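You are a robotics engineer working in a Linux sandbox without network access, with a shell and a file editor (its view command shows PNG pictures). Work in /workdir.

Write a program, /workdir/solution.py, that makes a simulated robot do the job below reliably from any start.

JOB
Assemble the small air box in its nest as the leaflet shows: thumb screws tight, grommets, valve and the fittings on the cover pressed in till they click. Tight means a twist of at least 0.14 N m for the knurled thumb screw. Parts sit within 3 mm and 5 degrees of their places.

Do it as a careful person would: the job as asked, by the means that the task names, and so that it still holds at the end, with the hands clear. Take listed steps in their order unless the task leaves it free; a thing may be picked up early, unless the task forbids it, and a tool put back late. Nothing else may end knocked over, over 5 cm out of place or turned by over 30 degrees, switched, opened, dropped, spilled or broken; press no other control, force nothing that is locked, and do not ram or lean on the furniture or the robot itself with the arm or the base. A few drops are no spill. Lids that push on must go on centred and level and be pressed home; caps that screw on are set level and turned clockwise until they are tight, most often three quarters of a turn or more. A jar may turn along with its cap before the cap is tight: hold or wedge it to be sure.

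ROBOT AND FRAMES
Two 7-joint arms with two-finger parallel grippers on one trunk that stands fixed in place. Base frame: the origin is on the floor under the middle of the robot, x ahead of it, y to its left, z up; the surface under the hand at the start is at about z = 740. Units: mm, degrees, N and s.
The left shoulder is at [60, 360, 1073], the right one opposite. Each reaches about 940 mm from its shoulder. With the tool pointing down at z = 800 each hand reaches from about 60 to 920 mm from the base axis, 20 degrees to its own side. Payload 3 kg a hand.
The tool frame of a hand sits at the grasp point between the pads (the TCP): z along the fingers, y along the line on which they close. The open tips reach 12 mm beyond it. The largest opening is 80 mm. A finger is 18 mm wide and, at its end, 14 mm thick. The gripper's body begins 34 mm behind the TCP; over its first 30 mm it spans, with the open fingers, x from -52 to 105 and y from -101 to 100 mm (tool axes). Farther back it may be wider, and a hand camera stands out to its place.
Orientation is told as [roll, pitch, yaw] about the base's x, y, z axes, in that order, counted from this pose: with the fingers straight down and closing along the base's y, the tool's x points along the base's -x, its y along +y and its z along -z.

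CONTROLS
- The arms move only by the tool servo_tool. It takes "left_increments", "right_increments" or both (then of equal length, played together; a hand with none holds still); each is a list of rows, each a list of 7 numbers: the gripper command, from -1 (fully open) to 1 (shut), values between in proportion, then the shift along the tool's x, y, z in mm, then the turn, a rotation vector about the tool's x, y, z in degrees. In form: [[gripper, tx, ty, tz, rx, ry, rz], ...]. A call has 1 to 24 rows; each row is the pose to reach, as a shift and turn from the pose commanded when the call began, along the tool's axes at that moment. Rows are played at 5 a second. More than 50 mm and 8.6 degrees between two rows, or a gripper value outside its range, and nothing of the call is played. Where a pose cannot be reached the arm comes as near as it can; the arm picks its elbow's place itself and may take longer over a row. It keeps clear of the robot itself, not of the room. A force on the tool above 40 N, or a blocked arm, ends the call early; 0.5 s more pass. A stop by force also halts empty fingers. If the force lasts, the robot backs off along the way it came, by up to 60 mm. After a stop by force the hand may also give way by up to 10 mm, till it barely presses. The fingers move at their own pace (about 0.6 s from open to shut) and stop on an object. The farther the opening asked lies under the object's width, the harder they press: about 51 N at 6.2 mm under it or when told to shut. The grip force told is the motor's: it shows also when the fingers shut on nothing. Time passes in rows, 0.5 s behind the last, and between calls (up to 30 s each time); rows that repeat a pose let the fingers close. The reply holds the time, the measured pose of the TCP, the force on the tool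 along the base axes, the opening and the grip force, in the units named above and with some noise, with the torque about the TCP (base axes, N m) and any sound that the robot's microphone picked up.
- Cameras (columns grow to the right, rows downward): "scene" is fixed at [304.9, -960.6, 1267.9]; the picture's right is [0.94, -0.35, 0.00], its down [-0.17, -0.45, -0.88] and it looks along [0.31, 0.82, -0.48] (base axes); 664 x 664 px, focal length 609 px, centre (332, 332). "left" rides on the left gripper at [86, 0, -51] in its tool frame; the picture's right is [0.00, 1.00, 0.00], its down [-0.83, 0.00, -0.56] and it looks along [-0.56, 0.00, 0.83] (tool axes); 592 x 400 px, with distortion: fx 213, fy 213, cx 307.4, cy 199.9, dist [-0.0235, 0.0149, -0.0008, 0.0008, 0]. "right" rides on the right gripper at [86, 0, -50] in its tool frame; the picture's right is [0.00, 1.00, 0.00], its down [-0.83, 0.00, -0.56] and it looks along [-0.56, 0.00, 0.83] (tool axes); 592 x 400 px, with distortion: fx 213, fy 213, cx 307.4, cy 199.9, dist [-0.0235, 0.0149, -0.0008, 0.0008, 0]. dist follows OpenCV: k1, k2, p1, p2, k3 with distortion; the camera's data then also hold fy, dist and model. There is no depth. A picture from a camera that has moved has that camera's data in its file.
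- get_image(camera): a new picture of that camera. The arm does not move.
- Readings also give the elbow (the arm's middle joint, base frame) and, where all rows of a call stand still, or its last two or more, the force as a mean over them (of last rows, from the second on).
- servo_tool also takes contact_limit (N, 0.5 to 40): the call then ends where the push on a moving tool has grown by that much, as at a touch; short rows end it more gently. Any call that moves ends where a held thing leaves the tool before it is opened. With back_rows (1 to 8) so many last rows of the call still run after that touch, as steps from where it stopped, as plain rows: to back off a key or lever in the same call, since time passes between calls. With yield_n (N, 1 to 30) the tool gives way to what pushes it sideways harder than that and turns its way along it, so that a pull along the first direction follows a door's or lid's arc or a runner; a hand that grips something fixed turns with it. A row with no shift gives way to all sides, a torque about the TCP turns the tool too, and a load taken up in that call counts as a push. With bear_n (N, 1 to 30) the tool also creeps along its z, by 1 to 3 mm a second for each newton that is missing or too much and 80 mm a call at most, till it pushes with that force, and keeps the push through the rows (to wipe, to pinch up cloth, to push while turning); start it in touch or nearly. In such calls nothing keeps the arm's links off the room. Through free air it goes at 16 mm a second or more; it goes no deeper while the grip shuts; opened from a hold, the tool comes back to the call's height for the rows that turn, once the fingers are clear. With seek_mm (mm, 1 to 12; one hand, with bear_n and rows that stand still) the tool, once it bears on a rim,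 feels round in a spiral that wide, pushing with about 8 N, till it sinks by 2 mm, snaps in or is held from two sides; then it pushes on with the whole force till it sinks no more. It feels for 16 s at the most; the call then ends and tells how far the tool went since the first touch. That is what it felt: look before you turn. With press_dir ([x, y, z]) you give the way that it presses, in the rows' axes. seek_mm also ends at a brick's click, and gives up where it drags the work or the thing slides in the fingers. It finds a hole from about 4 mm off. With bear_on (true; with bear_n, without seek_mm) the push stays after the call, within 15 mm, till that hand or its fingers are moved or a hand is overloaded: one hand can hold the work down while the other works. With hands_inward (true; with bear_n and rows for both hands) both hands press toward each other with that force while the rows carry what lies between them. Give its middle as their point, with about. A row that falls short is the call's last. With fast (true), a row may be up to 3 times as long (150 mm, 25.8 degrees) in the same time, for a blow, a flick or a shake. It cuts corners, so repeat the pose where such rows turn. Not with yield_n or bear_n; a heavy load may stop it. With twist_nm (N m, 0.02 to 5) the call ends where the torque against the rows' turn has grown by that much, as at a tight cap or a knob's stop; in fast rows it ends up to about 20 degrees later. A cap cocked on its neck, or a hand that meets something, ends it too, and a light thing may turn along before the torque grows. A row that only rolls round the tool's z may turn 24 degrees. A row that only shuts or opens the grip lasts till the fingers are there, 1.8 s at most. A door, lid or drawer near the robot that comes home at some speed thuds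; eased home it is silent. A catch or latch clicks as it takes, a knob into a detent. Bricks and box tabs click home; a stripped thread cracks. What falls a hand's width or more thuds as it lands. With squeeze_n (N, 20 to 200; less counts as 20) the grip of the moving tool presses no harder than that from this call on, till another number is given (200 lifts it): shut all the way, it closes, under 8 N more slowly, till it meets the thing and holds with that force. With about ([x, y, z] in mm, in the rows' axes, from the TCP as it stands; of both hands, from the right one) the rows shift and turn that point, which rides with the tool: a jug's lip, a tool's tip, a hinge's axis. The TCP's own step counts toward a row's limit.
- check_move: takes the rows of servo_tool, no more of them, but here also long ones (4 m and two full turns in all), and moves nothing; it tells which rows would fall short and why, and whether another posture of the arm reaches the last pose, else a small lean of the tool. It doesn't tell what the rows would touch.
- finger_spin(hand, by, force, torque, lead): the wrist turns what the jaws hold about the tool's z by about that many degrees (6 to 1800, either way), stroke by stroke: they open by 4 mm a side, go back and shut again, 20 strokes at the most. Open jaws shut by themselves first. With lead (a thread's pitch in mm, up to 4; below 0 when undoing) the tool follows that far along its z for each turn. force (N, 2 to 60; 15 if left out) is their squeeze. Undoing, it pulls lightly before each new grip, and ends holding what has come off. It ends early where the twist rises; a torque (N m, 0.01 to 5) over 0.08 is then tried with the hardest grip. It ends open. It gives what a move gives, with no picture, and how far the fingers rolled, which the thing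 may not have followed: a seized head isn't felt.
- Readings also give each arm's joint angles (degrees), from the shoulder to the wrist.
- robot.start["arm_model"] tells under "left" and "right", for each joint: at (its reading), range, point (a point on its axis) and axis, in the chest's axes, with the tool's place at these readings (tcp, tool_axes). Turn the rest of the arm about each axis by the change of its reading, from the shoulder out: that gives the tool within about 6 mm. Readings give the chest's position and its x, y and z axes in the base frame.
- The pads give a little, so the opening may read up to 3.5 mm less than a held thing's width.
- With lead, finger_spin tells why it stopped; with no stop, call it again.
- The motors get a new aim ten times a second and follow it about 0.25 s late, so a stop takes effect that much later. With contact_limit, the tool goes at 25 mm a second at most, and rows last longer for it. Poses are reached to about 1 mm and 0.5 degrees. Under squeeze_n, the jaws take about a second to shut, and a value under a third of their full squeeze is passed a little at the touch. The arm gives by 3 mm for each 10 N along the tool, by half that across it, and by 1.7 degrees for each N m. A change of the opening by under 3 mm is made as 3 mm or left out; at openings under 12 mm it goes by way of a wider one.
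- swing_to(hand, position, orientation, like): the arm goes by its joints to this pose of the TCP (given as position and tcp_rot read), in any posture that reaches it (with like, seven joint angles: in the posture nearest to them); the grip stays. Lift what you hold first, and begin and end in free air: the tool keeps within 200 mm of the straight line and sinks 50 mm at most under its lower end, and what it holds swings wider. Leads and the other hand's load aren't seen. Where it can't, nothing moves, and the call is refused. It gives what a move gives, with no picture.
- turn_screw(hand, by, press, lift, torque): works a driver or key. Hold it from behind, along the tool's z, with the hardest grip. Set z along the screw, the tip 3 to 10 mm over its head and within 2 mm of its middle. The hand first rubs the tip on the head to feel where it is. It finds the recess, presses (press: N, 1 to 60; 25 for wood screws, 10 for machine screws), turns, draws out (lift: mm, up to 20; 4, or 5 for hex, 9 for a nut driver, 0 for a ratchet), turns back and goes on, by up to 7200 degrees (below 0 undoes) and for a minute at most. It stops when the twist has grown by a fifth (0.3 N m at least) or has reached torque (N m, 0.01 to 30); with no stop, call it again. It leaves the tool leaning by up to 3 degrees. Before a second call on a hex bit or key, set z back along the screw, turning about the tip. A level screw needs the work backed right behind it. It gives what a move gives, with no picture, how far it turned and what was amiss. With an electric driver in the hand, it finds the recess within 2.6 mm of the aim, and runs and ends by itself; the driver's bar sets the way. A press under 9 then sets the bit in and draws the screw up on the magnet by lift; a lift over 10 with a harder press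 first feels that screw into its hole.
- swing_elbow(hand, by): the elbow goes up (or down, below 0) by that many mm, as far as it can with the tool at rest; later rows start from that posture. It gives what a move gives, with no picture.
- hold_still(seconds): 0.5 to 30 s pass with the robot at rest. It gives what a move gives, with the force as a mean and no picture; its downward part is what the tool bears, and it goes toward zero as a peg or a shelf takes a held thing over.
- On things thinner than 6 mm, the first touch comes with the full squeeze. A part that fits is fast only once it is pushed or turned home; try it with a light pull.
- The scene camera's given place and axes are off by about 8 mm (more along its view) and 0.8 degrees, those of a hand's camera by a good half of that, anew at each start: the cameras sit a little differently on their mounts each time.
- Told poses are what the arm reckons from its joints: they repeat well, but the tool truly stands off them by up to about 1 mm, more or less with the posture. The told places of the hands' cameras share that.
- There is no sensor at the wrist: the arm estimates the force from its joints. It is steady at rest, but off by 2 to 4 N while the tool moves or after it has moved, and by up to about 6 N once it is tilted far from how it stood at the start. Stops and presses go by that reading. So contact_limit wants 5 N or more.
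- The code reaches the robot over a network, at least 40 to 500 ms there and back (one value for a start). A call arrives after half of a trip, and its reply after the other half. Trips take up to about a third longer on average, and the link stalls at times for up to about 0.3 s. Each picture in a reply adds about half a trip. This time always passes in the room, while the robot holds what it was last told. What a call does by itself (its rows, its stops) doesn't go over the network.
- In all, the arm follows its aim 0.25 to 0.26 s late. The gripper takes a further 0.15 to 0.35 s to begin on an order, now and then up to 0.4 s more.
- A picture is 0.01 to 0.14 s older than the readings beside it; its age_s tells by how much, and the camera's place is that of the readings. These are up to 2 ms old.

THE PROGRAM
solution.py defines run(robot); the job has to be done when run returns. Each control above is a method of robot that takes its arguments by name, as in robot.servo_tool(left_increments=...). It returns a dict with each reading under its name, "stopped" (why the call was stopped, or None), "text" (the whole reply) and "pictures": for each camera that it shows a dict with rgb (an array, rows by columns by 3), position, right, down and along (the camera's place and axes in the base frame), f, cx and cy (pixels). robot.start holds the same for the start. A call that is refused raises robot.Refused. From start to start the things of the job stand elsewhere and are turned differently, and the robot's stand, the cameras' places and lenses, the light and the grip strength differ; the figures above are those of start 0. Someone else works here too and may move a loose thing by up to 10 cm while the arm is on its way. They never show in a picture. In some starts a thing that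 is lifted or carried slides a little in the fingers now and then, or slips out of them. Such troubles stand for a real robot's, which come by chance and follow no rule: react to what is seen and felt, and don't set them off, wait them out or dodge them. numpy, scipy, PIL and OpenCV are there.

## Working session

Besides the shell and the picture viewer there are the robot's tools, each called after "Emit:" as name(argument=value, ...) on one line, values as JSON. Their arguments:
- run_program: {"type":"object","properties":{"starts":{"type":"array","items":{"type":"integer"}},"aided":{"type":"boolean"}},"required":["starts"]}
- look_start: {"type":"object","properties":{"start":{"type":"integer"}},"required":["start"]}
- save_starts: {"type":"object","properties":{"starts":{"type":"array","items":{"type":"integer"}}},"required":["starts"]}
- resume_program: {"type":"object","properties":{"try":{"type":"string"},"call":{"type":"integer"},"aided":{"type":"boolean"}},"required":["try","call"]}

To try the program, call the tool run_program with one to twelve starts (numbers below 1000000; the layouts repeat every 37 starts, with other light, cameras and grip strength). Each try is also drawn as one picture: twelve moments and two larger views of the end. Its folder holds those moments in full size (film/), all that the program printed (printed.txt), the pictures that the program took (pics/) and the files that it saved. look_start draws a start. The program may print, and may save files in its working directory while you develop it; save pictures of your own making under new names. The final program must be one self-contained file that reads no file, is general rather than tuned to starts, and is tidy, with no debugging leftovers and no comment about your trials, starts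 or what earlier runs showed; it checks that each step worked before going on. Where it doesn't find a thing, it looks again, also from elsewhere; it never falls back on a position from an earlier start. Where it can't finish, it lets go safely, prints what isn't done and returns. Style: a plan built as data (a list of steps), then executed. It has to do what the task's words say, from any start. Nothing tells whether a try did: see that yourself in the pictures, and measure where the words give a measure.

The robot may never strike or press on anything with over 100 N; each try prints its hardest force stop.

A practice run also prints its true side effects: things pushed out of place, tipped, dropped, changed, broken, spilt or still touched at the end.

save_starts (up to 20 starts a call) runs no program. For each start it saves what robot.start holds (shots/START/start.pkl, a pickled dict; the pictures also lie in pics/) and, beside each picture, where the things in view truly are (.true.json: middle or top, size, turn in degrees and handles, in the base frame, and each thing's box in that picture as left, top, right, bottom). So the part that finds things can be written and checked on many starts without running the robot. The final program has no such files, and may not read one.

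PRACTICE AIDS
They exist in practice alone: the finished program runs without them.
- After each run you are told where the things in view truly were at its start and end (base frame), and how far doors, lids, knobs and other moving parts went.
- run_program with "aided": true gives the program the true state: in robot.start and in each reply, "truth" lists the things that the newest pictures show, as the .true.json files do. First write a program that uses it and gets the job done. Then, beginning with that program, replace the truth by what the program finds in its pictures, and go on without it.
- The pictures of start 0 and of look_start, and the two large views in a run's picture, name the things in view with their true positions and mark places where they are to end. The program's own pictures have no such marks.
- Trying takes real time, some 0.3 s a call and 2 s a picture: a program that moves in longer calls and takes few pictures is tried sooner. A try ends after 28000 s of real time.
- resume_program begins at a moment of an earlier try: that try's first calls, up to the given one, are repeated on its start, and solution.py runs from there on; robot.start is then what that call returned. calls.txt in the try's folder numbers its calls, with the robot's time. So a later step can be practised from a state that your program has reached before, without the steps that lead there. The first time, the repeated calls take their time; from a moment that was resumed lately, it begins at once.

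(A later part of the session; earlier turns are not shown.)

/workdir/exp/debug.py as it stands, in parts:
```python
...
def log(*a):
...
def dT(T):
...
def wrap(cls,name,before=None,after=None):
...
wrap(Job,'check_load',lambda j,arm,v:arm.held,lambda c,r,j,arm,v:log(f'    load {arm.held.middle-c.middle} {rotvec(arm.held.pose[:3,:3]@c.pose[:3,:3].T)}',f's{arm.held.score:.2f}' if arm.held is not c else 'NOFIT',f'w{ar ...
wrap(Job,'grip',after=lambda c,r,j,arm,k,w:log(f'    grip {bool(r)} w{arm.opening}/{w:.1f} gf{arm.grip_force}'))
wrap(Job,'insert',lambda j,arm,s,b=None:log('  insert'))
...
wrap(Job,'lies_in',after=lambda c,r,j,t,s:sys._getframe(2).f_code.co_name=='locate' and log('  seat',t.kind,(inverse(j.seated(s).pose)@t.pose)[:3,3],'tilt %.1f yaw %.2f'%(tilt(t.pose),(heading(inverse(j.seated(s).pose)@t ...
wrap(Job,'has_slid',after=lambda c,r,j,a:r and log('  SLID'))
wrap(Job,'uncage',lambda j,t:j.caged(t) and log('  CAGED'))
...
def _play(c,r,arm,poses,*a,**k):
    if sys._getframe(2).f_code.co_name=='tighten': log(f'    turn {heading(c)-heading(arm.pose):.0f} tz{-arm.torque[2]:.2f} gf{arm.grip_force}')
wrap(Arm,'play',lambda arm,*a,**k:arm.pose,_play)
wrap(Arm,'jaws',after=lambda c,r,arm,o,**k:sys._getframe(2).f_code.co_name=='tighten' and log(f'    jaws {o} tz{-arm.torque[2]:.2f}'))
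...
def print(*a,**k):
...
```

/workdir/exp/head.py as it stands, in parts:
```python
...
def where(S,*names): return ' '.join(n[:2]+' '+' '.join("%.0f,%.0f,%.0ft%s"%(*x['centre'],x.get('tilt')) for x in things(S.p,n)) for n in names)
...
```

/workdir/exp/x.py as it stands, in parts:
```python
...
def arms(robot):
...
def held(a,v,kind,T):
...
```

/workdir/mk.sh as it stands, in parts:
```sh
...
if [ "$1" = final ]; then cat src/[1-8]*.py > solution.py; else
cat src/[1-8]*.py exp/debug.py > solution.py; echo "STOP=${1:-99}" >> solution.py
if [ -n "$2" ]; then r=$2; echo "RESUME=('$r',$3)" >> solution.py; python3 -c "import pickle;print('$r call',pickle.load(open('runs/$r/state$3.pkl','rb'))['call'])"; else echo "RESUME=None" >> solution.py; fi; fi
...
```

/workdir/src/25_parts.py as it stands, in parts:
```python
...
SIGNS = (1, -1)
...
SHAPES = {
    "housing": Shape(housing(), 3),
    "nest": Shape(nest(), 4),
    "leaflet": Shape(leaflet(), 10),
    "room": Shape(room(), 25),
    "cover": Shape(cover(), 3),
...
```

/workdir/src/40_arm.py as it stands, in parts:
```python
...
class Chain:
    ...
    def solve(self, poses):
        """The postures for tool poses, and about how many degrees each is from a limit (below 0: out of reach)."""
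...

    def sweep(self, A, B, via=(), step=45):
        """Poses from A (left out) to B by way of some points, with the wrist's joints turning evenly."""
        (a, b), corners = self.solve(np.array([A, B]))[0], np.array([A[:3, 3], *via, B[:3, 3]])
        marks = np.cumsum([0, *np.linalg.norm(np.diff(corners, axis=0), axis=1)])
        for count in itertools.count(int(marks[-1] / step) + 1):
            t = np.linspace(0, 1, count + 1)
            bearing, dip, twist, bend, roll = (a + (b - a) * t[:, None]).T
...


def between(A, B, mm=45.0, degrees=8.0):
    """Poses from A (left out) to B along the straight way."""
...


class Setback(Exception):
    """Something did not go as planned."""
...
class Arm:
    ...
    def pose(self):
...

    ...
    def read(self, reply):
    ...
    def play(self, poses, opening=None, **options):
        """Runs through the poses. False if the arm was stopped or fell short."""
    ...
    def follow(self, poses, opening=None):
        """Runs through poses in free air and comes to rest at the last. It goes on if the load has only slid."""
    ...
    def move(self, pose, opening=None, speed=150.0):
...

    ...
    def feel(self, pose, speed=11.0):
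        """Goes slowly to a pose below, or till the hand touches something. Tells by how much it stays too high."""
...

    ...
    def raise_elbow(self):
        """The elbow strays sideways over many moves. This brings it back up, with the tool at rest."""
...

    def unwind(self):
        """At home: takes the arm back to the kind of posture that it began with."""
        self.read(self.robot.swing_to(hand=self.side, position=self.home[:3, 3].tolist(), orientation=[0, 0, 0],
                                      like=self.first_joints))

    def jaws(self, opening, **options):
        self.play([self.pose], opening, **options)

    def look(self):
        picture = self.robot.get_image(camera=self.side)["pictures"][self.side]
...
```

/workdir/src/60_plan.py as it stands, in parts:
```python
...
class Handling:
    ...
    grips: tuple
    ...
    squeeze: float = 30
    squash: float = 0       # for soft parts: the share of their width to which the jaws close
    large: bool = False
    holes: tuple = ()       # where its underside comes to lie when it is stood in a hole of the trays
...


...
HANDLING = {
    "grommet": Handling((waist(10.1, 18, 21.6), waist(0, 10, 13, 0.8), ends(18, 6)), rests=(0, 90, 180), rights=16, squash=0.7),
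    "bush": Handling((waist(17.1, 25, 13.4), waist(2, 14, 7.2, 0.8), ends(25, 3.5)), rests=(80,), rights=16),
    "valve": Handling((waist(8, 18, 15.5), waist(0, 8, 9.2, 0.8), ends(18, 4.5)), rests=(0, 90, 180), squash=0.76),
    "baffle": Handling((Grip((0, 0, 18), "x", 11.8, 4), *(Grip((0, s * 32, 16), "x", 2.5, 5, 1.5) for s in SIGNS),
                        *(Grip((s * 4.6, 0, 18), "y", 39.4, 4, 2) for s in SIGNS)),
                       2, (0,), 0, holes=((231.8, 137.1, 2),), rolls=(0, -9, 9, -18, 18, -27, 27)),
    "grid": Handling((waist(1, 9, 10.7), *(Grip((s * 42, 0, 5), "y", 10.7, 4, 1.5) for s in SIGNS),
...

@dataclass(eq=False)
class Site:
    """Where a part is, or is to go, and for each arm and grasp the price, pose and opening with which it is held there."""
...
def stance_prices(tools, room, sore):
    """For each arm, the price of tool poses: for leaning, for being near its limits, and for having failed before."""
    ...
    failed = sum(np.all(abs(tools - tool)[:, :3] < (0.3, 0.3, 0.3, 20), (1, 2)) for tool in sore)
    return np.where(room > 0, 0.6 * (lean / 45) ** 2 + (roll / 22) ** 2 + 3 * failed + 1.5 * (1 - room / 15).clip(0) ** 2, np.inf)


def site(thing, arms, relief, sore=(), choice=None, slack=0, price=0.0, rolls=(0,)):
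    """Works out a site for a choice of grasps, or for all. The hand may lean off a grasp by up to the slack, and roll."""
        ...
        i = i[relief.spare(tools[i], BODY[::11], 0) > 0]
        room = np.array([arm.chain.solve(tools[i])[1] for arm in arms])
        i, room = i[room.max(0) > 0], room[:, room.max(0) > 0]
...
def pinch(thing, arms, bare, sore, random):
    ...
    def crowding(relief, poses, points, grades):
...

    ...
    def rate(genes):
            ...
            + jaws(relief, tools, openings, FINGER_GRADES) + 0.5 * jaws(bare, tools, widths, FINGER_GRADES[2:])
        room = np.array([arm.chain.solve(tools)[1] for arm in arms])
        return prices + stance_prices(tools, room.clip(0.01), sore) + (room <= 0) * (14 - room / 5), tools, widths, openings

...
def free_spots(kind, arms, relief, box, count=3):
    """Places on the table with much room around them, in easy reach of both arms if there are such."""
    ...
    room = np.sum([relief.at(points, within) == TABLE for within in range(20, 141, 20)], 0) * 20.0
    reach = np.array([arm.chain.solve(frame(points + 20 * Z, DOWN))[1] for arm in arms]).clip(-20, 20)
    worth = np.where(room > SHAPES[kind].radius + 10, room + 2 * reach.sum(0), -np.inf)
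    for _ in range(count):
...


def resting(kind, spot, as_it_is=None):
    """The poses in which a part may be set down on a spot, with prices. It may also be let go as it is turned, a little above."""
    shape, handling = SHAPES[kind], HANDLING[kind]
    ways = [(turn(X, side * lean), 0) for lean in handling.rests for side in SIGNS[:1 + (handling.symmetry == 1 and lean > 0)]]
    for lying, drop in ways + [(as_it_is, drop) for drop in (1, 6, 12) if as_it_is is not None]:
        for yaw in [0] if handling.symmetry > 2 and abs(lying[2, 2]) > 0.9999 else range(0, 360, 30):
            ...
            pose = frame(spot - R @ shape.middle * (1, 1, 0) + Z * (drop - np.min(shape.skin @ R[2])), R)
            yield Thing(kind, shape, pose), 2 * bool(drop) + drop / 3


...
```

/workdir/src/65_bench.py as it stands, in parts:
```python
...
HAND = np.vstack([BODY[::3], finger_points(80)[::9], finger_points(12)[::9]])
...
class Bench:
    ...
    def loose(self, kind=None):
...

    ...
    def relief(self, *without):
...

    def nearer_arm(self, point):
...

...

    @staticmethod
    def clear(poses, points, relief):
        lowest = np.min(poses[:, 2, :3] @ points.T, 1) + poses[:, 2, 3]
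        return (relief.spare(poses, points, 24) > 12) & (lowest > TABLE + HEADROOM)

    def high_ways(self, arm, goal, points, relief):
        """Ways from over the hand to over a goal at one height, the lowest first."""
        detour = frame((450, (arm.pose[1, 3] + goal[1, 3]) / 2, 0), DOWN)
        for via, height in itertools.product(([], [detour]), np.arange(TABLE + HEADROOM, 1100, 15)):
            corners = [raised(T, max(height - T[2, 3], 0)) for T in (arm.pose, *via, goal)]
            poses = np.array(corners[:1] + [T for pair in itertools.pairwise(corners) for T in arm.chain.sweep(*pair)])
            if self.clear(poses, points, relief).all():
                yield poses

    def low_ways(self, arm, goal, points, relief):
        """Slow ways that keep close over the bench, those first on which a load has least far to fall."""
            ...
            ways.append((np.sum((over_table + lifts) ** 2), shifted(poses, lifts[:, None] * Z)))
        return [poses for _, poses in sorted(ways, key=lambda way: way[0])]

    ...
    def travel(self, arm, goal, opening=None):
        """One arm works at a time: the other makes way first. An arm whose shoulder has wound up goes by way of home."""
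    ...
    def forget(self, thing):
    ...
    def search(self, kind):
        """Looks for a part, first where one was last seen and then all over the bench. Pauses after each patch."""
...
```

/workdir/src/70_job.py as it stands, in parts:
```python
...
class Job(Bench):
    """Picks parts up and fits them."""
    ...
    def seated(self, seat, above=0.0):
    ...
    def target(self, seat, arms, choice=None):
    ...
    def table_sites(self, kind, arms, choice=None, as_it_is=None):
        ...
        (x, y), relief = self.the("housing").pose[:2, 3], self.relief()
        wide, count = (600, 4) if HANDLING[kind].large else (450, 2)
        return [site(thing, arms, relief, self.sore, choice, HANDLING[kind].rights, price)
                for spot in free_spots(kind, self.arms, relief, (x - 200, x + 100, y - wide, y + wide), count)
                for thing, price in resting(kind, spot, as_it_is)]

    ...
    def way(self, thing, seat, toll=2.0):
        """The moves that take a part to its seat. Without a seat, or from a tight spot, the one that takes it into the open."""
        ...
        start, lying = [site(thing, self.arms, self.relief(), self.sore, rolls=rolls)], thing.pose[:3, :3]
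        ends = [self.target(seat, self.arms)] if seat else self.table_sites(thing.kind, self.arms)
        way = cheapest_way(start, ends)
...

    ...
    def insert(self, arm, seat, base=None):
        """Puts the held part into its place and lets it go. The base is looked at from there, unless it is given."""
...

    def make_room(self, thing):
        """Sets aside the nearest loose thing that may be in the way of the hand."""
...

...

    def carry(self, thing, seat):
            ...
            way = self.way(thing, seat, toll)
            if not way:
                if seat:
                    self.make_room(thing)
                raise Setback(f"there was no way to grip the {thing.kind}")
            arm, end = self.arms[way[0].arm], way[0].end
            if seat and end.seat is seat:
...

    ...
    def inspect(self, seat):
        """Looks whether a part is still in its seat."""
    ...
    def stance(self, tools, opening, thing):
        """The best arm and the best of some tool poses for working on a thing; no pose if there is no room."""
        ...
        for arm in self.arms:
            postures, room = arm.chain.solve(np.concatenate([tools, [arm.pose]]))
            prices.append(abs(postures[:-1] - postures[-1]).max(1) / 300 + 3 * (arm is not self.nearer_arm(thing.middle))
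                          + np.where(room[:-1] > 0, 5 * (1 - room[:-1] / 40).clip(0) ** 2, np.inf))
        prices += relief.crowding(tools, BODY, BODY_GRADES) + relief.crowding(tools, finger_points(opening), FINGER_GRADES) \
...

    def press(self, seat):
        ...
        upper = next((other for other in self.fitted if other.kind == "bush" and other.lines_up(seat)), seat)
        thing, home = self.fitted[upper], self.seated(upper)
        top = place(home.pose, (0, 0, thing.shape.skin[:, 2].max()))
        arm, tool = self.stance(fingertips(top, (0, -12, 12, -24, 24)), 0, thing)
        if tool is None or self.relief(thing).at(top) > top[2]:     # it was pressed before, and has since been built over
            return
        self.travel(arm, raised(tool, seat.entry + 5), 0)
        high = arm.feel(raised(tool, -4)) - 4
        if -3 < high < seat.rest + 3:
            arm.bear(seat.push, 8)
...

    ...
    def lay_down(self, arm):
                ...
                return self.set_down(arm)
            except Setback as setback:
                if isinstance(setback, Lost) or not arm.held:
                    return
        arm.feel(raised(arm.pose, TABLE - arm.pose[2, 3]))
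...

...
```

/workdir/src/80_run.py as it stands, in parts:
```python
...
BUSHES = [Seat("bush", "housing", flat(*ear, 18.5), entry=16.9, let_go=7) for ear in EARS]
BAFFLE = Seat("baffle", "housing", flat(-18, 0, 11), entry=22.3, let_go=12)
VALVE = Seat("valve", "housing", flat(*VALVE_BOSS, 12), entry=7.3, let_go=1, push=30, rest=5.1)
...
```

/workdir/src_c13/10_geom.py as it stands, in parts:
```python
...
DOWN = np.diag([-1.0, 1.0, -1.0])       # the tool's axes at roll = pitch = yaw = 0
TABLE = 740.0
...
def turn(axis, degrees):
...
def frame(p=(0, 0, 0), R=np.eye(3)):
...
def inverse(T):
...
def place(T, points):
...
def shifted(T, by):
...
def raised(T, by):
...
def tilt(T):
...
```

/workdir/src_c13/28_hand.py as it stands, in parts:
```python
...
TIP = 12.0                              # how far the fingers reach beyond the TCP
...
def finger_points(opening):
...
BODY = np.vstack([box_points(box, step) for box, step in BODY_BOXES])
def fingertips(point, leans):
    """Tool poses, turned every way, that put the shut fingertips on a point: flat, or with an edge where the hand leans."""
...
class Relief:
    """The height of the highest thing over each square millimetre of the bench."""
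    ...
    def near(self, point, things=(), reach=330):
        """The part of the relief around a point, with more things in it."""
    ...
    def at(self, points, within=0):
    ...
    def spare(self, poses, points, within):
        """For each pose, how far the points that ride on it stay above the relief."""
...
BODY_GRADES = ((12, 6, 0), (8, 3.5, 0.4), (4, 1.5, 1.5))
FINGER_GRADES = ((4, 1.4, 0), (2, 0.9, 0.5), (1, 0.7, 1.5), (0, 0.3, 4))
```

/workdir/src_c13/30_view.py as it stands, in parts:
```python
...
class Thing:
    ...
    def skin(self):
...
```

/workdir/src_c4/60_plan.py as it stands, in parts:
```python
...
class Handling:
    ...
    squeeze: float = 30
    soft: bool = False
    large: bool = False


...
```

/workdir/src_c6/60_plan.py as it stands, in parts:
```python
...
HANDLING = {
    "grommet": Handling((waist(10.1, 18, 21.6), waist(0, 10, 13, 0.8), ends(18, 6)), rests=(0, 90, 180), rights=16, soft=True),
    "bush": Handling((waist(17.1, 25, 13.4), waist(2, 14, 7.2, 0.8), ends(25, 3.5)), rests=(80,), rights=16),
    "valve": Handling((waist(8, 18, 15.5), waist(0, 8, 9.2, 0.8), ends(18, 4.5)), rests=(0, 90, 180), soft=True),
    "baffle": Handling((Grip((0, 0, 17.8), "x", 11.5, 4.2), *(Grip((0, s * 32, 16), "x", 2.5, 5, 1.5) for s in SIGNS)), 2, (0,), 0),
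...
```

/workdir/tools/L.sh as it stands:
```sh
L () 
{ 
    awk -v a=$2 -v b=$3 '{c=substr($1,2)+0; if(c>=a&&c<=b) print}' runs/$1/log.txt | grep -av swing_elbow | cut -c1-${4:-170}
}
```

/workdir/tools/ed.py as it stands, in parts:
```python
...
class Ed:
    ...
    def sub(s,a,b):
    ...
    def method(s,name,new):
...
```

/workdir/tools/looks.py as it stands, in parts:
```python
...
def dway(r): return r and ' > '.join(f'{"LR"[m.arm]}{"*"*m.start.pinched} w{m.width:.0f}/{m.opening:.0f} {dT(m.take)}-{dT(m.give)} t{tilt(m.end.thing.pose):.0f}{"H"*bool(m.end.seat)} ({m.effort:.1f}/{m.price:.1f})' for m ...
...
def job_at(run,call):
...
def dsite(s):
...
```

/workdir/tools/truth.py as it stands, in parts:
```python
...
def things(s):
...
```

```bash
cd /workdir && cat tools/slips.py; for r in 032 042 052 053; do python3 tools/slips.py $r; done 2>&1 | cut -c1-200 | head -70
```

```text
import sys,glob,re
for d in sorted(sum((glob.glob(f'/workdir/runs/{a}_start*') for a in sys.argv[1:]),[])):
    out=[]; step=''; held=None; n=0; tot=0
    for l in open(d+'/log.txt',errors='ignore'):
        m=re.match(r'\[(\d+) (\d+)s\]',l)
        if not m: continue
        c,t=int(m[1]),int(m[2])
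        m=re.search(r'STEP (\d+) (\w+) (\w*)',l)
        if m: step=m[3][:4]; fit=m[2]=='fit_part'; held=None
        if 'grip True' in l and fit: held=t; n+=1; gf=l.split('gf')[1].strip()
        if held and ('released' in l or '!!' in l): tot+=t-held
        if held and 'left the tool' in l: out.append(f'{step}@{c}+{t-held}s gf{gf}')
        m=re.search(r'load \[(.*?)\]',l)
        if held and m and t-held>4 and sum(float(x)**2 for x in m[1].split())>9: out.append(f'({step} slid {sum(float(x)**2 for x in m[1].split())**.5:.0f})')
        if held and '!!' in l: out.append('LOST' if 'left the' in l or 'not in the hand' in l else 'sb')
        if 'released' in l or '!!' in l: held=None
    print(d[-12:],n,'carries',tot,'s:',' '.join(out))
032_start105 22 carries 419 s: sb sb
032_start110 20 carries 336 s: sb (scre slid 5)
/032_start74 28 carries 632 s: 
/032_start77 18 carries 268 s: sb
/032_start79 14 carries 508 s: grom@161+6s gf6.6 grom@161+8s gf6.6 LOST grom@729+0s gf19.1 grom@729+1s gf19.1 LOST LOST (grom slid 4) (grom slid 5) sb grom@1468+4s gf5.9 grom@1468+10s gf5.9 LOST (grom
/032_start81 11 carries 164 s: grom@271+0s gf27.6 grom@271+1s gf27.6 LOST baff@481+4s gf25.2 baff@481+6s gf25.2 LOST
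/032_start83 27 carries 555 s: sb sb
/032_start90 26 carries 539 s: grom@163+0s gf7.0 grom@163+1s gf7.0 LOST (scre slid 6)
042_start113 7 carries 139 s: sb
042_start115 10 carries 680 s: grom@166+6s gf5.7 grom@166+9s gf5.7 LOST LOST grom@263+11s gf4.7 (grom slid 7) sb (grom slid 3) sb
042_start117 20 carries 420 s: (grom slid 3) sb (grom slid 8) (cove slid 4) scre@1007+1s gf34.4 scre@1007+2s gf34.4 LOST
042_start119 8 carries 268 s: 
042_start121 4 carries 230 s: (grom slid 3) (grom slid 3) sb
042_start122 33 carries 931 s: (grom slid 7) (grom slid 3) (grom slid 7) (grom slid 4) grom@756+4s gf28.8 grom@756+8s gf28.8 LOST (grom slid 4) (grom slid 3) sb cove@1154+0s gf36.3 cove@1154+2s gf36.3
042_start123 41 carries 900 s: (grom slid 4) (grom slid 4) sb bush@745+1s gf26.5 bush@745+3s gf26.5 LOST bush@1286+4s gf42.5 bush@1286+8s gf42.5 LOST bush@1378+4s gf45.7 bush@1378+5s gf45.7 LOST scre@
042_start124 17 carries 463 s: (grom slid 4) (grom slid 4) (grom slid 4) (grom slid 3) sb (baff slid 3)
052_start148 3 carries 69 s: (grom slid 7)
052_start149 14 carries 299 s: (grom slid 7)
052_start150 8 carries 170 s: LOST
052_start151 23 carries 679 s: (grom slid 3)
052_start152 4 carries 79 s: LOST grom@260+4s gf5.2
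052_start153 8 carries 147 s: 
052_start154 27 carries 549 s: LOST (grom slid 3)
052_start155 24 carries 468 s: LOST (grom slid 7) (grom slid 3) baff@1123+0s gf34.1 baff@1123+1s gf34.1 LOST valv@2328+3s gf17.5 valv@2328+5s gf17.5 LOST (grid slid 4)
052_start156 23 carries 462 s: filt@717+1s gf42.1 filt@717+3s gf42.1 LOST elbo@1370+5s gf38.8 elbo@1370+6s gf38.8 LOST elbo@1422+12s gf39.8 elbo@1422+13s gf39.8 LOST
052_start157 33 carries 848 s: sb grom@1195+2s gf6.5 grom@1195+3s gf6.5 LOST
_start800026 4 carries 36 s: sb sb sb
_start800027 9 carries 210 s: sb sb sb sb sb sb
_start800028 3 carries 63 s: sb
_start800029 16 carries 294 s: grid@129+4s gf12.4 sb scre@349+0s gf36.5 sb sb sb sb sb
_start800031 4 carries 62 s: filt@157+0s gf37.4 sb sb
_start900004 12 carries 263 s: sb sb sb sb
_start900021 16 carries 306 s: (grom slid 7) sb sb
_start900027 13 carries 264 s: sb sb (grom slid 3) bush@385+1s gf27.0 sb sb
_start900030 21 carries 296 s: sb grom@253+1s gf6.9 sb sb sb sb sb sb sb
_start900035 6 carries 113 s: sb sb sb sb
```

```bash
cd /workdir && . tools/L.sh; L 053_start900004 755 830 190 | grep -av "swing\|truth"; L 053_start900021 525 632 190 | grep -av "swing"; cat tools/pin.py | head -30; cat tools/all.sh
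```

```text
[763 1229s]   measured baffle[ 924.6 -172.1  751. ] t0 s0.51 local [271.  315.4  11. ] moved 0.3 0 (was s0.54)
[763 1229s]   way R w39/53 u60y-136-u60y180 t0 (10.7/13.3) > R w12/26 d0y90-d0y-0 t0H (0.1/0.1)
[772 1253s]     feel -0.2 z770.0 xy[ 0.1 -0.3] 
[775 1258s]     grip False w0.0/39.4 gf11.9
[776 1260s] !! fit part (baffle): the jaws did not close on the baffle as planned
[777 1261s] STEP 10 fit_part baffle try 2 cpu 165
[785 1278s]   measured baffle[ 933.5 -163.9  745.9] t90 s0.64 local [262.8 324.3   5.9] moved 13.1 90 (was s0.51)
[785 1278s]   way None
[785 1278s] !! fit part (baffle): there was no way to grip the baffle
[786 1283s] STEP 10 fit_part baffle try 3 cpu 169
[795 1297s]   measured baffle[ 933.7 -164.1  745.9] t90 s0.63 local [263.  324.4   5.9] moved 0.2 0 (was s0.64)
[795 1297s]   way None
[795 1297s]   way R w12/26 d8y0-d8y-120 t0 (0.5/0.5)
[803 1314s]   measured straightener[ 853.5 -265.7  753. ] t0 s0.59 local [364.6 244.3  13. ] moved 0.6 0 (was s0.62)
[803 1314s]   way R w12/26 d8y-0-d8y-120 t0 (0.5/0.5)
[810 1327s]     feel -0.3 z769.1 xy[-0.3 -0.1] 
[812 1330s]     grip True w10.6/11.9 gf29.2
[814 1331s]     load [-0.3 -0.1 -0.3] [-0.1  1.8 -0. ] s0.51 w10.6 gf29.4
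[814 1331s]   set_down
[817 1342s]     feel 2.6 z769.6 xy[ 0.7 -0.3] touch
[819 1344s]   released at [  50.5 -199.2    0.6] tilt 0.1
[830 1359s]   measured straightener[409.7  48.6 753. ] t0 s0.64 local [  50.6 -199.7   13. ] moved 0.8 0 (was s0.51)
[830 1359s] !! fit part (baffle): there was no way to grip the baffle
[528 912s]     feel 1.0 z795.2 xy[ 0.3 -0.1] 
[530 915s]   released at [117.   34.2  24.9] tilt 0.3
[531 915s] STEP 10 fit_part baffle try 1 cpu 104
[541 933s]   measured baffle[ 890.4 -243.1  751. ] t0 s0.52 local [292.5 280.7  11. ] moved 0.5 0 (was s0.55)
[541 933s]   way R w12/26 d18r18y-42-d0y-0 t0H (4.7/4.7)
[551 953s]     feel 0.1 z763.3 xy[0.4 0.1] 
[553 956s]     grip True w11.3/11.8 gf28.0
[555 958s]     load [0.2 0.2 0.5] [-0.3  0.7  0.3] s0.50 w11.3 gf28.0
[555 958s]   insert
[559 964s]   DROPPED baffle at [251.3 169.8  55.9] 3/26
[560 964s]       TRUTH water baffle[306. 168.  18.]t67
[560 964s] !! fit part (baffle): dropped on purpose
[563 967s]   look over [ 630.  930. -351.  -51.]
[583 993s]   measured bung[ 794.8 -204.3  754.3] t0 s0.48 local [253.9 185.1  14.3] moved 1.1 0 (was s0.48)
[583 993s]   measured elbow[ 908.6 -328.5  747.3] t92 s0.68 local [377.8 299.    7.3] moved 1.2 2 (was s0.56)
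[583 993s]   measured straightener[ 755.3 -307.8  765.3] t0 s0.67 local [357.4 145.7  25.3] moved 0.5 0 (was s0.70)
[583 993s]   measured screw[ 663.5 -224.4  750.6] t90 s0.64 local [274.2  53.8  10.6] moved 0.5 0 (was s0.58)
[583 993s]   measured sensor[ 786.1 -148.4  755.4] t0 s0.51 local [198.  176.3  15.4] moved 0.2 0 (was s0.58)
[583 993s]   stock(8 views): baffle[ 778.  -256.5  757. ] t72 s0.66 | missing []
[583 993s] STEP 10 fit_part baffle try 2 cpu 114
[593 1010s]   measured baffle[ 778.1 -256.4  757. ] t72 s0.56 local [305.9 168.4  17. ] moved 0.1 0 (was s0.66)
[593 1010s]   way None
[593 1010s]   way R w12/26 d0y60-d0y45 t0 (0.2/0.2)
[599 1027s]   measured straightener[ 755.3 -308.   766.2] t0 s0.72 local [357.6 145.8  26.2] moved 0.3 0 (was s0.70)
[599 1027s]   way R w12/26 u0y-165-d0y45 t0 (0.2/0.2)
[607 1045s]     feel -0.3 z780.5 xy[ 0.3 -0.2] 
[609 1048s]     grip True w10.8/11.9 gf25.8
[611 1049s]     load [-0.3  0.   0.2] [-0.1  0.1 -0.1] s0.65 w10.8 gf26.1
[611 1049s]   set_down
[615 1061s]     feel 2.7 z768.3 xy[0.  0.6] touch
[617 1064s]   released at [ -30.2 -200.1    0.7] tilt 0.3
[629 1080s]   measured straightener[410.1  80.3 753. ] t0 s0.56 local [ -30.1 -200.1   13. ] moved 0.7 0 (was s0.65)
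[629 1080s] !! fit part (baffle): there was no way to grip the baffle
[630 1082s] STEP 10 fit_part baffle try 3 cpu 125
import sys; sys.path.insert(0,'/workdir/tools')
from looks import *
def world(s):
    W=[Thing(k,SHAPES[k],T,1) for k,T in pickle.load(open(f'/workdir/v/large{s}.pkl','rb'))[1] for k in [k.replace('trays','nest')]]; W+=[Thing('room',SHAPES['room'],W[0].pose),Thing('leaflet',SHAPES['leaflet'],pickle.load(open(f'/workdir/v/leaf{s}.pkl','rb')))]; W+=[Thing(k,SHAPES[k],T,sc) for k,T,sc in pickle.load(open(f'/workdir/v/small{s}.pkl','rb'))]
    return fake_job(pickle.load(open(survey_path(s)[:-9]+'start.pkl','rb')),W)
if __name__=='__main__':
  for a in sys.argv[1:]:
    s,x,y=map(int,a.split(',')); j=world(s); p=place(j.things[0].pose,(x,y,10)); t=min(j.loose(),key=lambda t:np.linalg.norm(t.middle-p)); out=[]
    st=site(t,j.arms,j.relief()); t0=time.process_time()
    for seed in range(2):
        r=pinch(t,j.arms,j.relief(t),[],np.random.default_rng(seed)); T=r.tools[0,0]
        h=pad_contacts(place(inverse(T),t.skin)[None])[2][0]
        out.append(f'{r.prices.min():.1f} (hold {h:.1f}) {dT(T)} w{r.grasps[1][0]:.0f}/{r.openings[0,0]:.0f}')
    print(a,t.kind,'t%.0f'%tilt(t.pose),'std %.1f'%(st.prices+st.grasps[2]).min(),out,'%.1fs'%((time.process_time()-t0)/2),flush=True)
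export OMP_NUM_THREADS=1 OPENBLAS_NUM_THREADS=1; cd /workdir; (python3 $1 $(seq 0 2 36) > /tmp/o1 2>&1 &  python3 $1 $(seq 1 2 36) >/tmp/o2 2>&1; wait); cat /tmp/o1 /tmp/o2 | sort -n -s | tr -s ' '
```

```bash
cd /workdir && cp -r src src_c14 && cat tools/ed.py && cat > /tmp/e1.py <<'EOF'
import sys; sys.path.insert(0,'/workdir/tools')
from ed import Ed
with Ed('src/40_arm.py') as e:
    e.sub('''    def sweep(self, A, B''','''    def leeway(self, poses):
        """The same measure for tool poses together with the way down to them."""
        (low, room), (high, above) = self.solve(poses), self.solve(raised(poses, 60))
        return np.minimum(np.minimum(room, above), 45 - abs(low - high).max(1) / 2)

    def can_follow(self, poses):
        """Whether the arm gets from the first pose through the others, without flipping its wrist."""
        postures, room = self.solve(np.array(poses))
        return room[1:].min() > min(room[0], 0) - 2 and abs(np.diff(postures, axis=0)).max() < 60

    def sweep(self, A, B''')
    e.method('unwind','''    def unwind(self):
        """Rises as far as it can, and swings home into the kind of posture that it began with."""
        for _ in range(int((self.home[2, 3] - self.pose[2, 3]) / 45)):
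            self.play([raised(self.pose, 45)])
        self.read(self.robot.swing_to(hand=self.side, position=self.home[:3, 3].tolist(), orientation=[0, 0, 0],
                                      like=self.first_joints))
''')
with Ed('src/60_plan.py') as e:
    e.sub("1.5 * (1 - room / 15).clip(0) ** 2","2.5 * (1 - room / 24).clip(0) ** 2")
    e.sub("room = np.array([arm.chain.solve(tools[i])[1] for arm in arms])","room = np.array([arm.chain.leeway(tools[i]) for arm in arms])")
    e.sub("room = np.array([arm.chain.solve(tools)[1] for arm in arms])","room = np.array([arm.chain.leeway(tools) for arm in arms])")
    e.sub("for arm in arms]).clip(-20, 20)","for arm in arms]).clip(-20, 30)")
    e.sub('''    squash: float = 0       # for soft parts: the share of their width to which the jaws close
''','''    soft: bool = False
    shaky: float = 0        # the price of setting it down on the table, where it may topple
''')
    e.sub("rights=16, squash=0.7)","rights=16, soft=True)")
    e.sub("rests=(0, 90, 180), squash=0.76)","rests=(0, 90, 180), soft=True)")
    e.sub("2, (0,), 0, holes=((231.8","2, (0,), 0, shaky=4, holes=((231.8")
    e.sub("2 * bool(drop) + drop / 3","handling.shaky + 2 * bool(drop) + drop / 3")
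with Ed('src/65_bench.py') as e:
    e.method('go','''    def cross(self, arm, goal, opening):
        """Up, across and down."""
        room = arm, goal, np.vstack([HAND, arm.held.skin[::5]]) if arm.held else HAND, self.relief()
        ways = self.high_ways(*room), self.low_ways(*room)
        for poses in itertools.chain(*(ways[::-1] if arm.held else ways)):
            up, down = between(arm.pose, poses[0], 30), between(poses[-1], goal, 30)
            if arm.chain.can_follow([arm.pose, *up, *poses, *down]):
                if poses[0, 2, 3] > arm.pose[2, 3] + 0.1:
                    arm.follow(up)
                arm.raise_elbow()
                return arm.follow([*poses[1:], *[poses[-1], *down] * int(poses[-1, 2, 3] > goal[2, 3] + 0.1)], opening)
        raise Setback(f"no way for the {arm.side} hand")

    def go(self, arm, goal, opening=None):
        """Takes the hand to a goal. An arm that is stuck at its limits starts again from home."""
        try:
            self.cross(arm, goal, opening)
        except Setback:
            if "out of reach" not in arm.trouble and arm.chain.leeway(arm.pose[None])[0] > 3:
                raise
            arm.unwind()
            self.cross(arm, goal, opening)
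''')
    e.sub('''        return [poses for _, poses in sorted(ways, key=lambda way: way[0])]''','''        yield from (poses for _, poses in sorted(ways, key=lambda way: way[0]))''')
with Ed('src/70_job.py') as e:
    e.method('target','''    def target(self, seat, arms, choice=None, thing=None):
        end = site(self.seated(seat, seat.let_go), arms, self.relief(thing), self.sore, choice)
        end.seat = seat
        return end
''')
    e.sub("ends = [self.target(seat, self.arms)] if seat","ends = [self.target(seat, self.arms, None, thing)] if seat")
    e.method('grip','''    @staticmethod
    def grip(arm, kind, width):
        """Closes the jaws on a part, on a hard one by stages so as not to jolt it. False if it isn't about that wide."""
        handling = HANDLING[kind]
        if handling.soft:
            return arm.squash(width)
        for opening in (width + 3.2, width - 0.2):
            if 12 < opening < arm.asked - 3:
                arm.jaws(opening, squeeze_n=handling.squeeze)
        arm.jaws(0, squeeze_n=handling.squeeze)
        return arm.grip_force > 3.5 and width - 4.5 < arm.opening < width + 2.5
''')
    e.sub('''            postures, room = arm.chain.solve(np.concatenate([tools, [arm.pose]]))
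            prices.append(abs(postures[:-1] - postures[-1]).max(1) / 300 + 3 * (arm is not self.nearer_arm(thing.middle))
                          + np.where(room[:-1] > 0, 5 * (1 - room[:-1] / 40).clip(0) ** 2, np.inf))''','''            postures, room = arm.chain.solve(np.concatenate([tools, [arm.pose]]))[0], arm.chain.leeway(tools)
            prices.append(abs(postures[:-1] - postures[-1]).max(1) / 300 + 3 * (arm is not self.nearer_arm(thing.middle))
                          + np.where(room > 0, 5 * (1 - room / 40).clip(0) ** 2, np.inf))''')
    e.sub('''        thing, home = self.fitted[upper], self.seated(upper)
        top = place(home.pose, (0, 0, thing.shape.skin[:, 2].max()))
        arm, tool = self.stance(fingertips(top, (0, -12, 12, -24, 24)), 0, thing)
        if tool is None or self.relief(thing).at(top) > top[2]:     # it was pressed before, and has since been built over
            return
''','''        thing, home = self.fitted[upper], self.seated(upper)
        top = place(home.pose, (0, 0, thing.shape.skin[:, 2].max()))
        arm, tool = self.stance(fingertips(top, (0, -12, 12, -24, 24)), 0, thing)
        if tool is None or self.relief(thing).at(top) > top[2]:     # it was pressed before, and has since been built over
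            return
        if seat in self.pressed:
            self.inspect(upper)
''')
with Ed('src/40_arm.py') as e:
    e.sub('''    def look(self):''','''    def squash(self, width):
        """Closes the jaws on a soft part: enough to hold it, but not so far that it is squeezed out. True if that worked."""
        opening = 0.6 * width + 2.5
        for _ in range(3):
            calm = all([self.play([self.pose], opening, squeeze_n=30) for _ in range(2)]) and self.opening > 0.68 * width
            if calm and self.grip_force > 3.8:
                return self.opening < width + 2.5
            opening += -1.2 if calm else 1.2
            self.jaws(width + 5)
        return False

    def look(self):''')
with Ed('src/80_run.py') as e:
    e.sub("entry=22.3, let_go=12","entry=22.3, let_go=2.5")
EOF
python3 /tmp/e1.py && ./mk.sh && grep -n "squash" src/*.py
```

```text
import re
class Ed:
    def __init__(s,p): s.p='/workdir/'+p; s.s=open(s.p).read()
    def __enter__(s): return s
    def __exit__(s,e,*a):
        if not e: open(s.p,'w').write(s.s)
    def sub(s,a,b):
        assert s.s.count(a)==1,(s.s.count(a),a); s.s=s.s.replace(a,b)
    def method(s,name,new):
        m=re.search(r'    def %s\(.*?(?=\n    def |\n    @|\n\n\S|\Z)'%name,s.s,re.S); assert m,name
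        s.s=s.s[:m.start()]+new.lstrip('\n')+s.s[m.end():] if new else s.s[:m.start()]+s.s[m.end()+1:]
    def func(s,name,new):
        m=re.search(r'^def %s\(.*?\n(?=\n\n\S|\n?\Z)'%name,s.s,re.S|re.M); assert m,name
        s.s=s.s[:m.start()]+new.lstrip('\n')+s.s[m.end():] if new else s.s[:m.start()]+s.s[m.end()+2:]
src/30_view.py:41:    def from_tool(self, squash=1.0):
src/30_view.py:42:        """The same view in the frame of the camera's hand, whose jaws may squash things to a share of their width."""
src/30_view.py:44:        view.tool = frame(-self.rig.offset, np.diag([1, squash, 1]))
src/40_arm.py:193:    def squash(self, width):
src/70_job.py:111:            return arm.squash(width)
src/70_job.py:151:        squashes = [1] + [(arm.opening + 1) / arm.width] * bool(8 < arm.opening < arm.width - 2.5)
src/70_job.py:152:        fits = [fit(held.at(T), [view.from_tool(squash)], (), (4, 3, 2, 1.5), IN_JAWS, held.at(T))
src/70_job.py:153:                for T in slides for squash in squashes]
src/70_job.py:154:        best = max(fits, key=lambda t: t.score * (1.2 if t in fits[:len(squashes)] else 1))
```

```bash
cd /workdir && cat > /tmp/e2.py <<'EOF'
import sys; sys.path.insert(0,'/workdir/tools')
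from ed import Ed
with Ed('src/60_plan.py') as e:
    e.sub('''@dataclass(eq=False)
class Move:''','''def stroke(thing, arms, bare, sore, random):
    """An arm, a tool pose and a shift that draw a part toward open ground with the shut fingertips on its top."""
    def rate(tools):
        return bare.crowding(tools, BODY, BODY_GRADES) + bare.crowding(tools, finger_points(0), FINGER_GRADES) \\
            + stance_prices(tools, np.array([arm.chain.leeway(tools) for arm in arms]), sore)

    bare, skin, top = bare.near(thing.middle, reach=430), thing.skin, thing.skin[:, 2].max()
    shifts = np.array([d * turn(Z, a) @ X for d in (25, 50, 90) for a in range(0, 360, 15)])
    trail = skin[::3] + shifts[:, None, None] * np.linspace(0.1, 1, 10)[:, None, None]
    reach = np.max([arm.chain.solve(frame(thing.middle + shifts, DOWN))[1] for arm in arms], 0)
    worths = reach.clip(-90, 20) / 10 - 30 * np.mean(bare.at(trail) > trail[..., 2] + 1.5, (1, 2)) \\
        - sum(2 * np.mean(bare.at(trail[:, -1], within) > skin[:, 2].min() + 3, 1) for within in (10, 25, 50))
    points = random.choice(skin[skin[:, 2] > top - 3], 16) + random.uniform(-8, 8, (16, 3))
    tools = np.concatenate([fingertips(point, (0, -15, 15, -30, 30, 45, 58)) for point in points])
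    tools = shifted(tools, -Relief([thing]).spare(tools, finger_points(0), 0)[:, None] * Z)
    tools = tools[Relief().spare(tools, finger_points(0), 0) > top - TABLE - 3]
    aside = np.linalg.norm((tools[:, :3, 3] + TIP * tools[:, :3, 2] - thing.middle)[:, :2], axis=1) / 8
    found = [(np.inf,)]
    for k in np.argsort(rate(tools).min(0) + aside)[:20]:
        prices = rate(shifted(tools[k], shifts * np.linspace(0, 1, 4)[:, None, None]).reshape(-1, 4, 4))
        prices = prices.reshape(len(arms), 4, -1).max(1) + aside[k] - worths
        arm, shift = np.unravel_index(np.argmin(prices), prices.shape)
        found.append((prices[arm, shift], arms[arm], tools[k], shifts[shift]))
    return min(found, key=lambda entry: entry[0])[1:]


@dataclass(eq=False)
class Move:''')
with Ed('src/65_bench.py') as e:
    e.sub('''        except Setback:
            if "out of reach" not in arm.trouble and arm.chain.leeway(arm.pose[None])[0] > 3:
                raise''','''        except Setback as setback:
            if isinstance(setback, Lost) or "out of reach" not in arm.trouble and arm.chain.leeway(arm.pose[None])[0] > 3:
                raise''')
with Ed('src/70_job.py') as e:
    e.sub('''    def make_room(self, thing):''','''    def drag(self, thing):
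        """Draws a part out of a tight spot, or into easier reach. False if there is no way to do so."""
        found = stroke(thing, self.arms, self.relief(thing), self.sore, self.random)
        if found:
            arm, tool, shift = found
            self.sore.append(tool)
            self.travel(arm, raised(tool, 14), 0)
            if arm.feel(raised(tool, -3)) < 6:
                start = arm.pose
                arm.play(between(start, shifted(start, shift), 5), contact_limit=15)
                thing.pose = shifted(thing.pose, (arm.pose - start)[:3, 3] * (0.8, 0.8, 0))
            arm.move(raised(arm.pose, 25), speed=70)
            self.forget(thing)
            next(self.search(thing.kind))
        return bool(found)

    def make_room(self, thing):''')
    e.sub('''            if not way:
                if seat:
                    self.make_room(thing)
                raise Setback(f"there was no way to grip the {thing.kind}")
''','''            failures = sum(np.linalg.norm(tool[:3, 3] - thing.middle) < 30 for tool in self.sore)
            if not way or way[0].effort > 4 and failures % 3 == 2:
                if (failures % 3 == 1 or not self.drag(thing)) and seat:
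                    self.make_room(thing)
                    self.sore.append(thing.pose)
                raise Setback(f"there was no way to grip the {thing.kind} where it lay")
''')
with Ed('exp/debug.py') as e:
    e.sub("wrap(Job,'has_slid'","""_stroke=stroke
def stroke(t,*a):
    r=_stroke(t,*a); log('  stroke',r and (r[0].side,dT(r[1]),r[1][:3,3]-t.middle,r[2])); return r
wrap(Arm,'unwind',lambda a:log('  unwind',a.joints))
wrap(Job,'has_slid'""")
    e.sub("wrap(Job,'grip',after=lambda c,r,j,arm,k,w:log(f'    grip {bool(r)} w{arm.opening}/{w:.1f} gf{arm.grip_force}'))",
          "wrap(Job,'grip',after=lambda c,r,arm,k,w:log(f'    grip {bool(r)} w{arm.opening}/{w:.1f} gf{arm.grip_force}')); Job.grip=staticmethod(Job.grip)")
    e.sub("wrap(Arm,'play',lambda arm,*a,**k:arm.pose,_play)","""wrap(Arm,'play',lambda arm,*a,**k:arm.pose,_play)""")
    e.sub("    if sys._getframe(2).f_code.co_name=='tighten': log(f'    turn","    if sys._getframe(2).f_code.co_name=='drag': log('    dragged',(arm.pose-c)[:3,3],arm.force,arm.trouble[:40])\n    if sys._getframe(2).f_code.co_name=='<listcomp>' or sys._getframe(2).f_code.co_name=='squash': log(f'      squash {arm.asked:.1f} w{arm.opening} gf{arm.grip_force}')\n    if sys._getframe(2).f_code.co_name=='tighten': log(f'    turn")
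EOF
python3 /tmp/e2.py && ./mk.sh && head -12 tools/dev.py && cat > /tmp/t1.py <<'EOF'
import sys; sys.path.insert(0,'/workdir/tools')
from pin import *
np.set_printoptions(precision=0,suppress=True)
for run,call,kind in (('053_start900004',796,'baffle'),('053_start900021',594,'baffle'),('053_start900021',682,'baffle'),('053_start900030',690,'baffle'),('052_start149',852,'bush'),('053_start900035',1245,'grid')):
    j=job_at(run,call); t=min(j.loose(kind),key=lambda t:-(tilt(t.pose)>30)); t0=time.process_time()
    r=stroke(t,j.arms,j.relief(t),[],j.random); t1=time.process_time()
    print(run,call,t.middle,place(inverse(j.things[0].pose),t.middle),'t%.0f'%tilt(t.pose),'axisY',t.pose[:3,1],r and (r[0].side,dT(r[1]),r[1][:3,3]-t.middle,r[2]),'%.1fs'%(t1-t0))
    print('   ',dsite(site(t,j.arms,j.relief()))[:200]); print('   ',dway(j.way(t,BAFFLE if kind=='baffle' else None)))
EOF
OMP_NUM_THREADS=1 python3 /tmp/t1.py
```

```text
import sys,pickle,glob,time,re; sys.path.insert(0,'/workdir/tools')
from mont import mont
for _f in sorted(glob.glob('/workdir/'+__import__('os').environ.get('SRC','src')+'/[1-8]*.py')): exec(compile(open(_f).read(),_f,'exec'))
np.set_printoptions(precision=2,suppress=True,linewidth=170)
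def load_views(path,mounts=None):
    mounts=mounts or {'left':Rig(),'right':Rig()}; out=[]
    for d in pickle.load(open(path,'rb')):
        v=View(d,mounts[d['side']],frame(d['p'],d['Rt']),d['w']); v.tag=d['tag']; v.side=d['side']; v.raw=d; out.append(v)
    return out,mounts
def overlay(view,things,others=(),focus=None,size=300,pad=1.35,gain=1.0,s=None):
    t=focus or things[0]; uv=view.project(t.skin); uv=uv.clip([0,0],view.rgb.shape[1::-1]); c=(uv.min(0)+uv.max(0))/2; h=max(np.ptp(uv,axis=0).max()/2*pad,12)
    if s: c=np.array(view.rgb.shape[1::-1])/2; k=s; sz=(int(2*c[0]*s),int(2*c[1]*s))Traceback (most recent call last):
  File "/tmp/t1.py", line 5, in <module>
    j=job_at(run,call); t=min(j.loose(kind),key=lambda t:-(tilt(t.pose)>30)); t0=time.process_time()
                          ~~~^^^^^^^^^^^^^^^^^^^^^^^^^^^^^^^^^^^^^^^^^^^^^^^
  File "/tmp/t1.py", line 5, in <lambda>
    j=job_at(run,call); t=min(j.loose(kind),key=lambda t:-(tilt(t.pose)>30)); t0=time.process_time()
                                                         ^^^^^^^^^^^^^^^^^^
TypeError: The numpy boolean negative, the `-` operator, is not supported, use the `~` operator or the logical_not function instead.
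```

```bash
cd /workdir && sed -i 's/key=lambda t:-(tilt(t.pose)>30))/key=lambda t:-int(tilt(t.pose)>30))/' /tmp/t1.py && OMP_NUM_THREADS=1 python3 /tmp/t1.py
```

```text
053_start900004 796 [ 934. -164.  746.] [263. 324.   6.] t90 axisY [-1.  1.  0.] ('right', 'u58y-135', array([-22.,  17.,  17.]), array([ -0., -25.,   0.])) 0.3s
    
    None
053_start900021 594 [ 778. -256.  757.] [306. 168.  17.] t72 axisY [-1.  1.  0.] ('right', 'u15y120', array([-2.,  3., 23.]), array([-64.,  64.,   0.])) 0.4s
    w39a-105:4.9 w39a-90:2.8 w39a-75:2.5 w39a-60:4.4 w39a-45:9.5 w39a90:4.4 w39a105:4.5
    None
053_start900021 682 [ 778. -256.  758.] [306. 169.  18.] t67 axisY [-1.  1. -0.] ('right', 'u15y90', array([ 0.,  4., 24.]), array([ -0., -25.,   0.])) 0.5s
    w39a-105:5.0 w39a-90:2.9 w39a-75:3.0 w39a-60:6.7 w39a-45:8.2 w39a90:3.4 w39a105:4.6 w39a120:7.7
    None
053_start900030 690 [ 816. -324.  757.] [324. 207.  17.] t72 axisY [ 0.  1. -0.] ('right', 'd15y-45', array([ 1.,  2., 22.]), array([ 23., -87.,   0.])) 0.5s
    w39a-90:2.4 w39a-75:2.5 w39a75:2.5 w39a90:2.4
    None
052_start149 852 [ 559. -149.  767.] [99. -0. 27.] t80 axisY [ 0. -1. -0.] () 0.2s
    
    None
053_start900035 1245 [791. 371. 744.] [-321.  231.    4.] t0 axisY [ 1.  0. -0.] ('left', 'u15y60', array([ 4.,  4., 18.]), array([-64.,  64.,   0.])) 0.6s
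    w2a-15:6.5 w2a0:8.3 w2a15:6.5 w4a-30:5.6 w4a-15:4.8 w4a0:4.3 w4a15:4.8 w4a30:5.2 w4a45:7.6 w11a-30:1.6 w11a-22:1.0 w11a-15:0.6 w11a-7:0.4 w11a0:0.3 w11a7:0.4 w11a15:0.6 w11a22:1.0 w11a30:1.2 w11a38:1.
    None
```

```bash
cd /workdir && cat > /tmp/e3.py <<'EOF'
import sys; sys.path.insert(0,'/workdir/tools')
from ed import Ed
with Ed('src/60_plan.py') as e:
    e.sub('''    tools = tools[Relief().spare(tools, finger_points(0), 0) > top - TABLE - 3]
''','''    tools = tools[own.spare(tools, finger_points(0), 0) < 0.3]
''')
    e.sub('''    tools = shifted(tools, -Relief([thing]).spare(tools, finger_points(0), 0)[:, None] * Z)
''','''    own = Relief([thing])
    tools = shifted(tools, -own.spare(tools, finger_points(0), 0)[:, None] * Z)
    own.heights[own.heights < top - 3] = 0
''')
    e.sub("worth = np.where(room > SHAPES[kind].radius + 10,","worth = np.where(room > 0.6 * SHAPES[kind].radius + 10,")
    e.sub('''    ways = [(turn(X, side * lean), 0) for lean in handling.rests for side in SIGNS[:1 + (handling.symmetry == 1 and lean > 0)]]
''','''    ways = [(turn(Y if handling.symmetry == 2 else X, side * lean), 0)
            for lean in handling.rests for side in SIGNS[:1 + (handling.symmetry == 1 and lean > 0)]]
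''')
    e.sub("handling.shaky + 2 * bool(drop)","handling.shaky * (lying[2, 2] > 0.9) + 2 * bool(drop)")
    e.sub("2, (0,), 0, shaky=4","2, (0, 72), 0, shaky=4")
    e.sub("# the price of setting it down on the table, where it may topple","# the price of standing it on the table, where it may topple")
with Ed('src/70_job.py') as e:
    e.sub('''        wide, count = (600, 4) if HANDLING[kind].large else (450, 2)
''','''        box, count = ((x - 240, x + 200, y - 600, y + 600), 4) if HANDLING[kind].large else ((x - 200, x + 100, y - 450, y + 450), 2)
''')
    e.sub('''                for spot in free_spots(kind, self.arms, relief, (x - 200, x + 100, y - wide, y + wide), count)
                for thing, price in resting(kind, spot, as_it_is)]''','''                for spot in free_spots(kind, self.arms, relief, box, count)
                for thing, price in resting(kind, spot, as_it_is) if relief.at(thing.skin, 10).max() == TABLE]''')
EOF
python3 /tmp/e3.py; cat >> /tmp/t1.py <<'EOF'
j=job_at('053_start900004',796); t=j.loose('baffle')[0]; P=t.pose
print([ (x.kind,x.middle) for x in j.things if np.linalg.norm(x.middle-t.middle)<250])
for dx in (0,-25,-50,-75):
    for dy in (0,-50,-100):
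        t.pose=shifted(P,(dx,dy,0)); print(dx,dy,'blocked %.2f'%np.mean(j.relief(t).at(t.skin)>t.skin[:,2]+1.5),dsite(site(t,j.arms,j.relief()))[:100])
EOF
OMP_NUM_THREADS=1 python3 /tmp/t1.py
```

```text
053_start900004 796 [ 934. -164.  746.] [263. 324.   6.] t90 axisY [-1.  1.  0.] ('right', 'u58y-135', array([-22.,  17.,  17.]), array([ -0., -25.,   0.])) 0.5s
    
    None
053_start900021 594 [ 778. -256.  757.] [306. 168.  17.] t72 axisY [-1.  1.  0.] ('right', 'u15y120', array([-2.,  3., 23.]), array([-64.,  64.,   0.])) 0.4s
    w39a-105:4.9 w39a-90:2.8 w39a-75:2.5 w39a-60:4.4 w39a-45:9.5 w39a90:4.4 w39a105:4.5
    R w39/53 d3y56-d3y90 t72 (2.5/2.6) > L w39/53 u57y90-d15y-90 t0H (5.1/6.7)
053_start900021 682 [ 778. -256.  758.] [306. 169.  18.] t67 axisY [-1.  1. -0.] ('right', 'u15y90', array([ 0.,  4., 24.]), array([ -0., -25.,   0.])) 0.4s
    w39a-105:5.0 w39a-90:2.9 w39a-75:3.0 w39a-60:6.7 w39a-45:8.2 w39a90:3.4 w39a105:4.6 w39a120:7.7
    R w39/53 d23y56-d18y90 t72 (2.9/3.0) > R w39/53 u42y90-d30y90 t0 (4.7/10.4) > R w12/26 d0y-0-u0y180 t0H (0.1/0.1)
053_start900030 690 [ 816. -324.  757.] [324. 207.  17.] t72 axisY [ 0.  1. -0.] ('right', 'd15y-45', array([ 1.,  2., 22.]), array([ 23., -87.,   0.])) 0.5s
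    w39a-90:2.4 w39a-75:2.5 w39a75:2.5 w39a90:2.4
    R w39/53 u18y174-u18y-0 t72 (2.4/2.5) > L w39/53 u57y180-d15y-90 t0H (5.2/5.7)
052_start149 852 [ 559. -149.  767.] [99. -0. 27.] t80 axisY [ 0. -1. -0.] () 0.2s
    
    None
053_start900035 1245 [791. 371. 744.] [-321.  231.    4.] t0 axisY [ 1.  0. -0.] ('left', 'u15y60', array([ 4.,  4., 18.]), array([-64.,  64.,   0.])) 0.5s
    w2a-15:6.5 w2a0:8.3 w2a15:6.5 w4a-30:5.6 w4a-15:4.8 w4a0:4.3 w4a15:4.8 w4a30:5.2 w4a45:7.6 w11a-30:1.6 w11a-22:1.0 w11a-15:0.6 w11a-7:0.4 w11a0:0.3 w11a7:0.4 w11a15:0.6 w11a22:1.0 w11a30:1.2 w11a38:1.
    L w11/25 u0y-80-d0y0 t0 (0.3/0.3)
[('cap', array([ 774., -351.,  753.])), ('elbow', array([ 795., -147.,  760.])), ('straightener', array([ 854., -266.,  753.])), ('screw', array([735., -58., 751.])), ('baffle', array([ 934., -164.,  746.])), ('sensor', array([ 785., -100.,  755.])), ('screw', array([787., -60., 758.]))]
0 0 blocked 0.00 
0 -50 blocked 0.00 
0 -100 blocked 0.00 
-25 0 blocked 0.00 w39a135:9.8
-25 -50 blocked 0.00 
-25 -100 blocked 0.00 w39a-120:6.4
-50 0 blocked 0.00 w39a-120:5.4 w39a135:8.8
-50 -50 blocked 0.00 w39a-120:4.9
-50 -100 blocked 0.07 w39a-120:5.8 w39a-105:8.9 w39a135:8.3
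-75 0 blocked 0.05 w39a-120:4.2 w39a-105:4.5
-75 -50 blocked 0.05 w39a-120:4.1 w39a-105:3.8 w39a135:8.3
-75 -100 blocked 0.41 w39a-105:3.5 w39a120:5.4 w39a135:8.1
```

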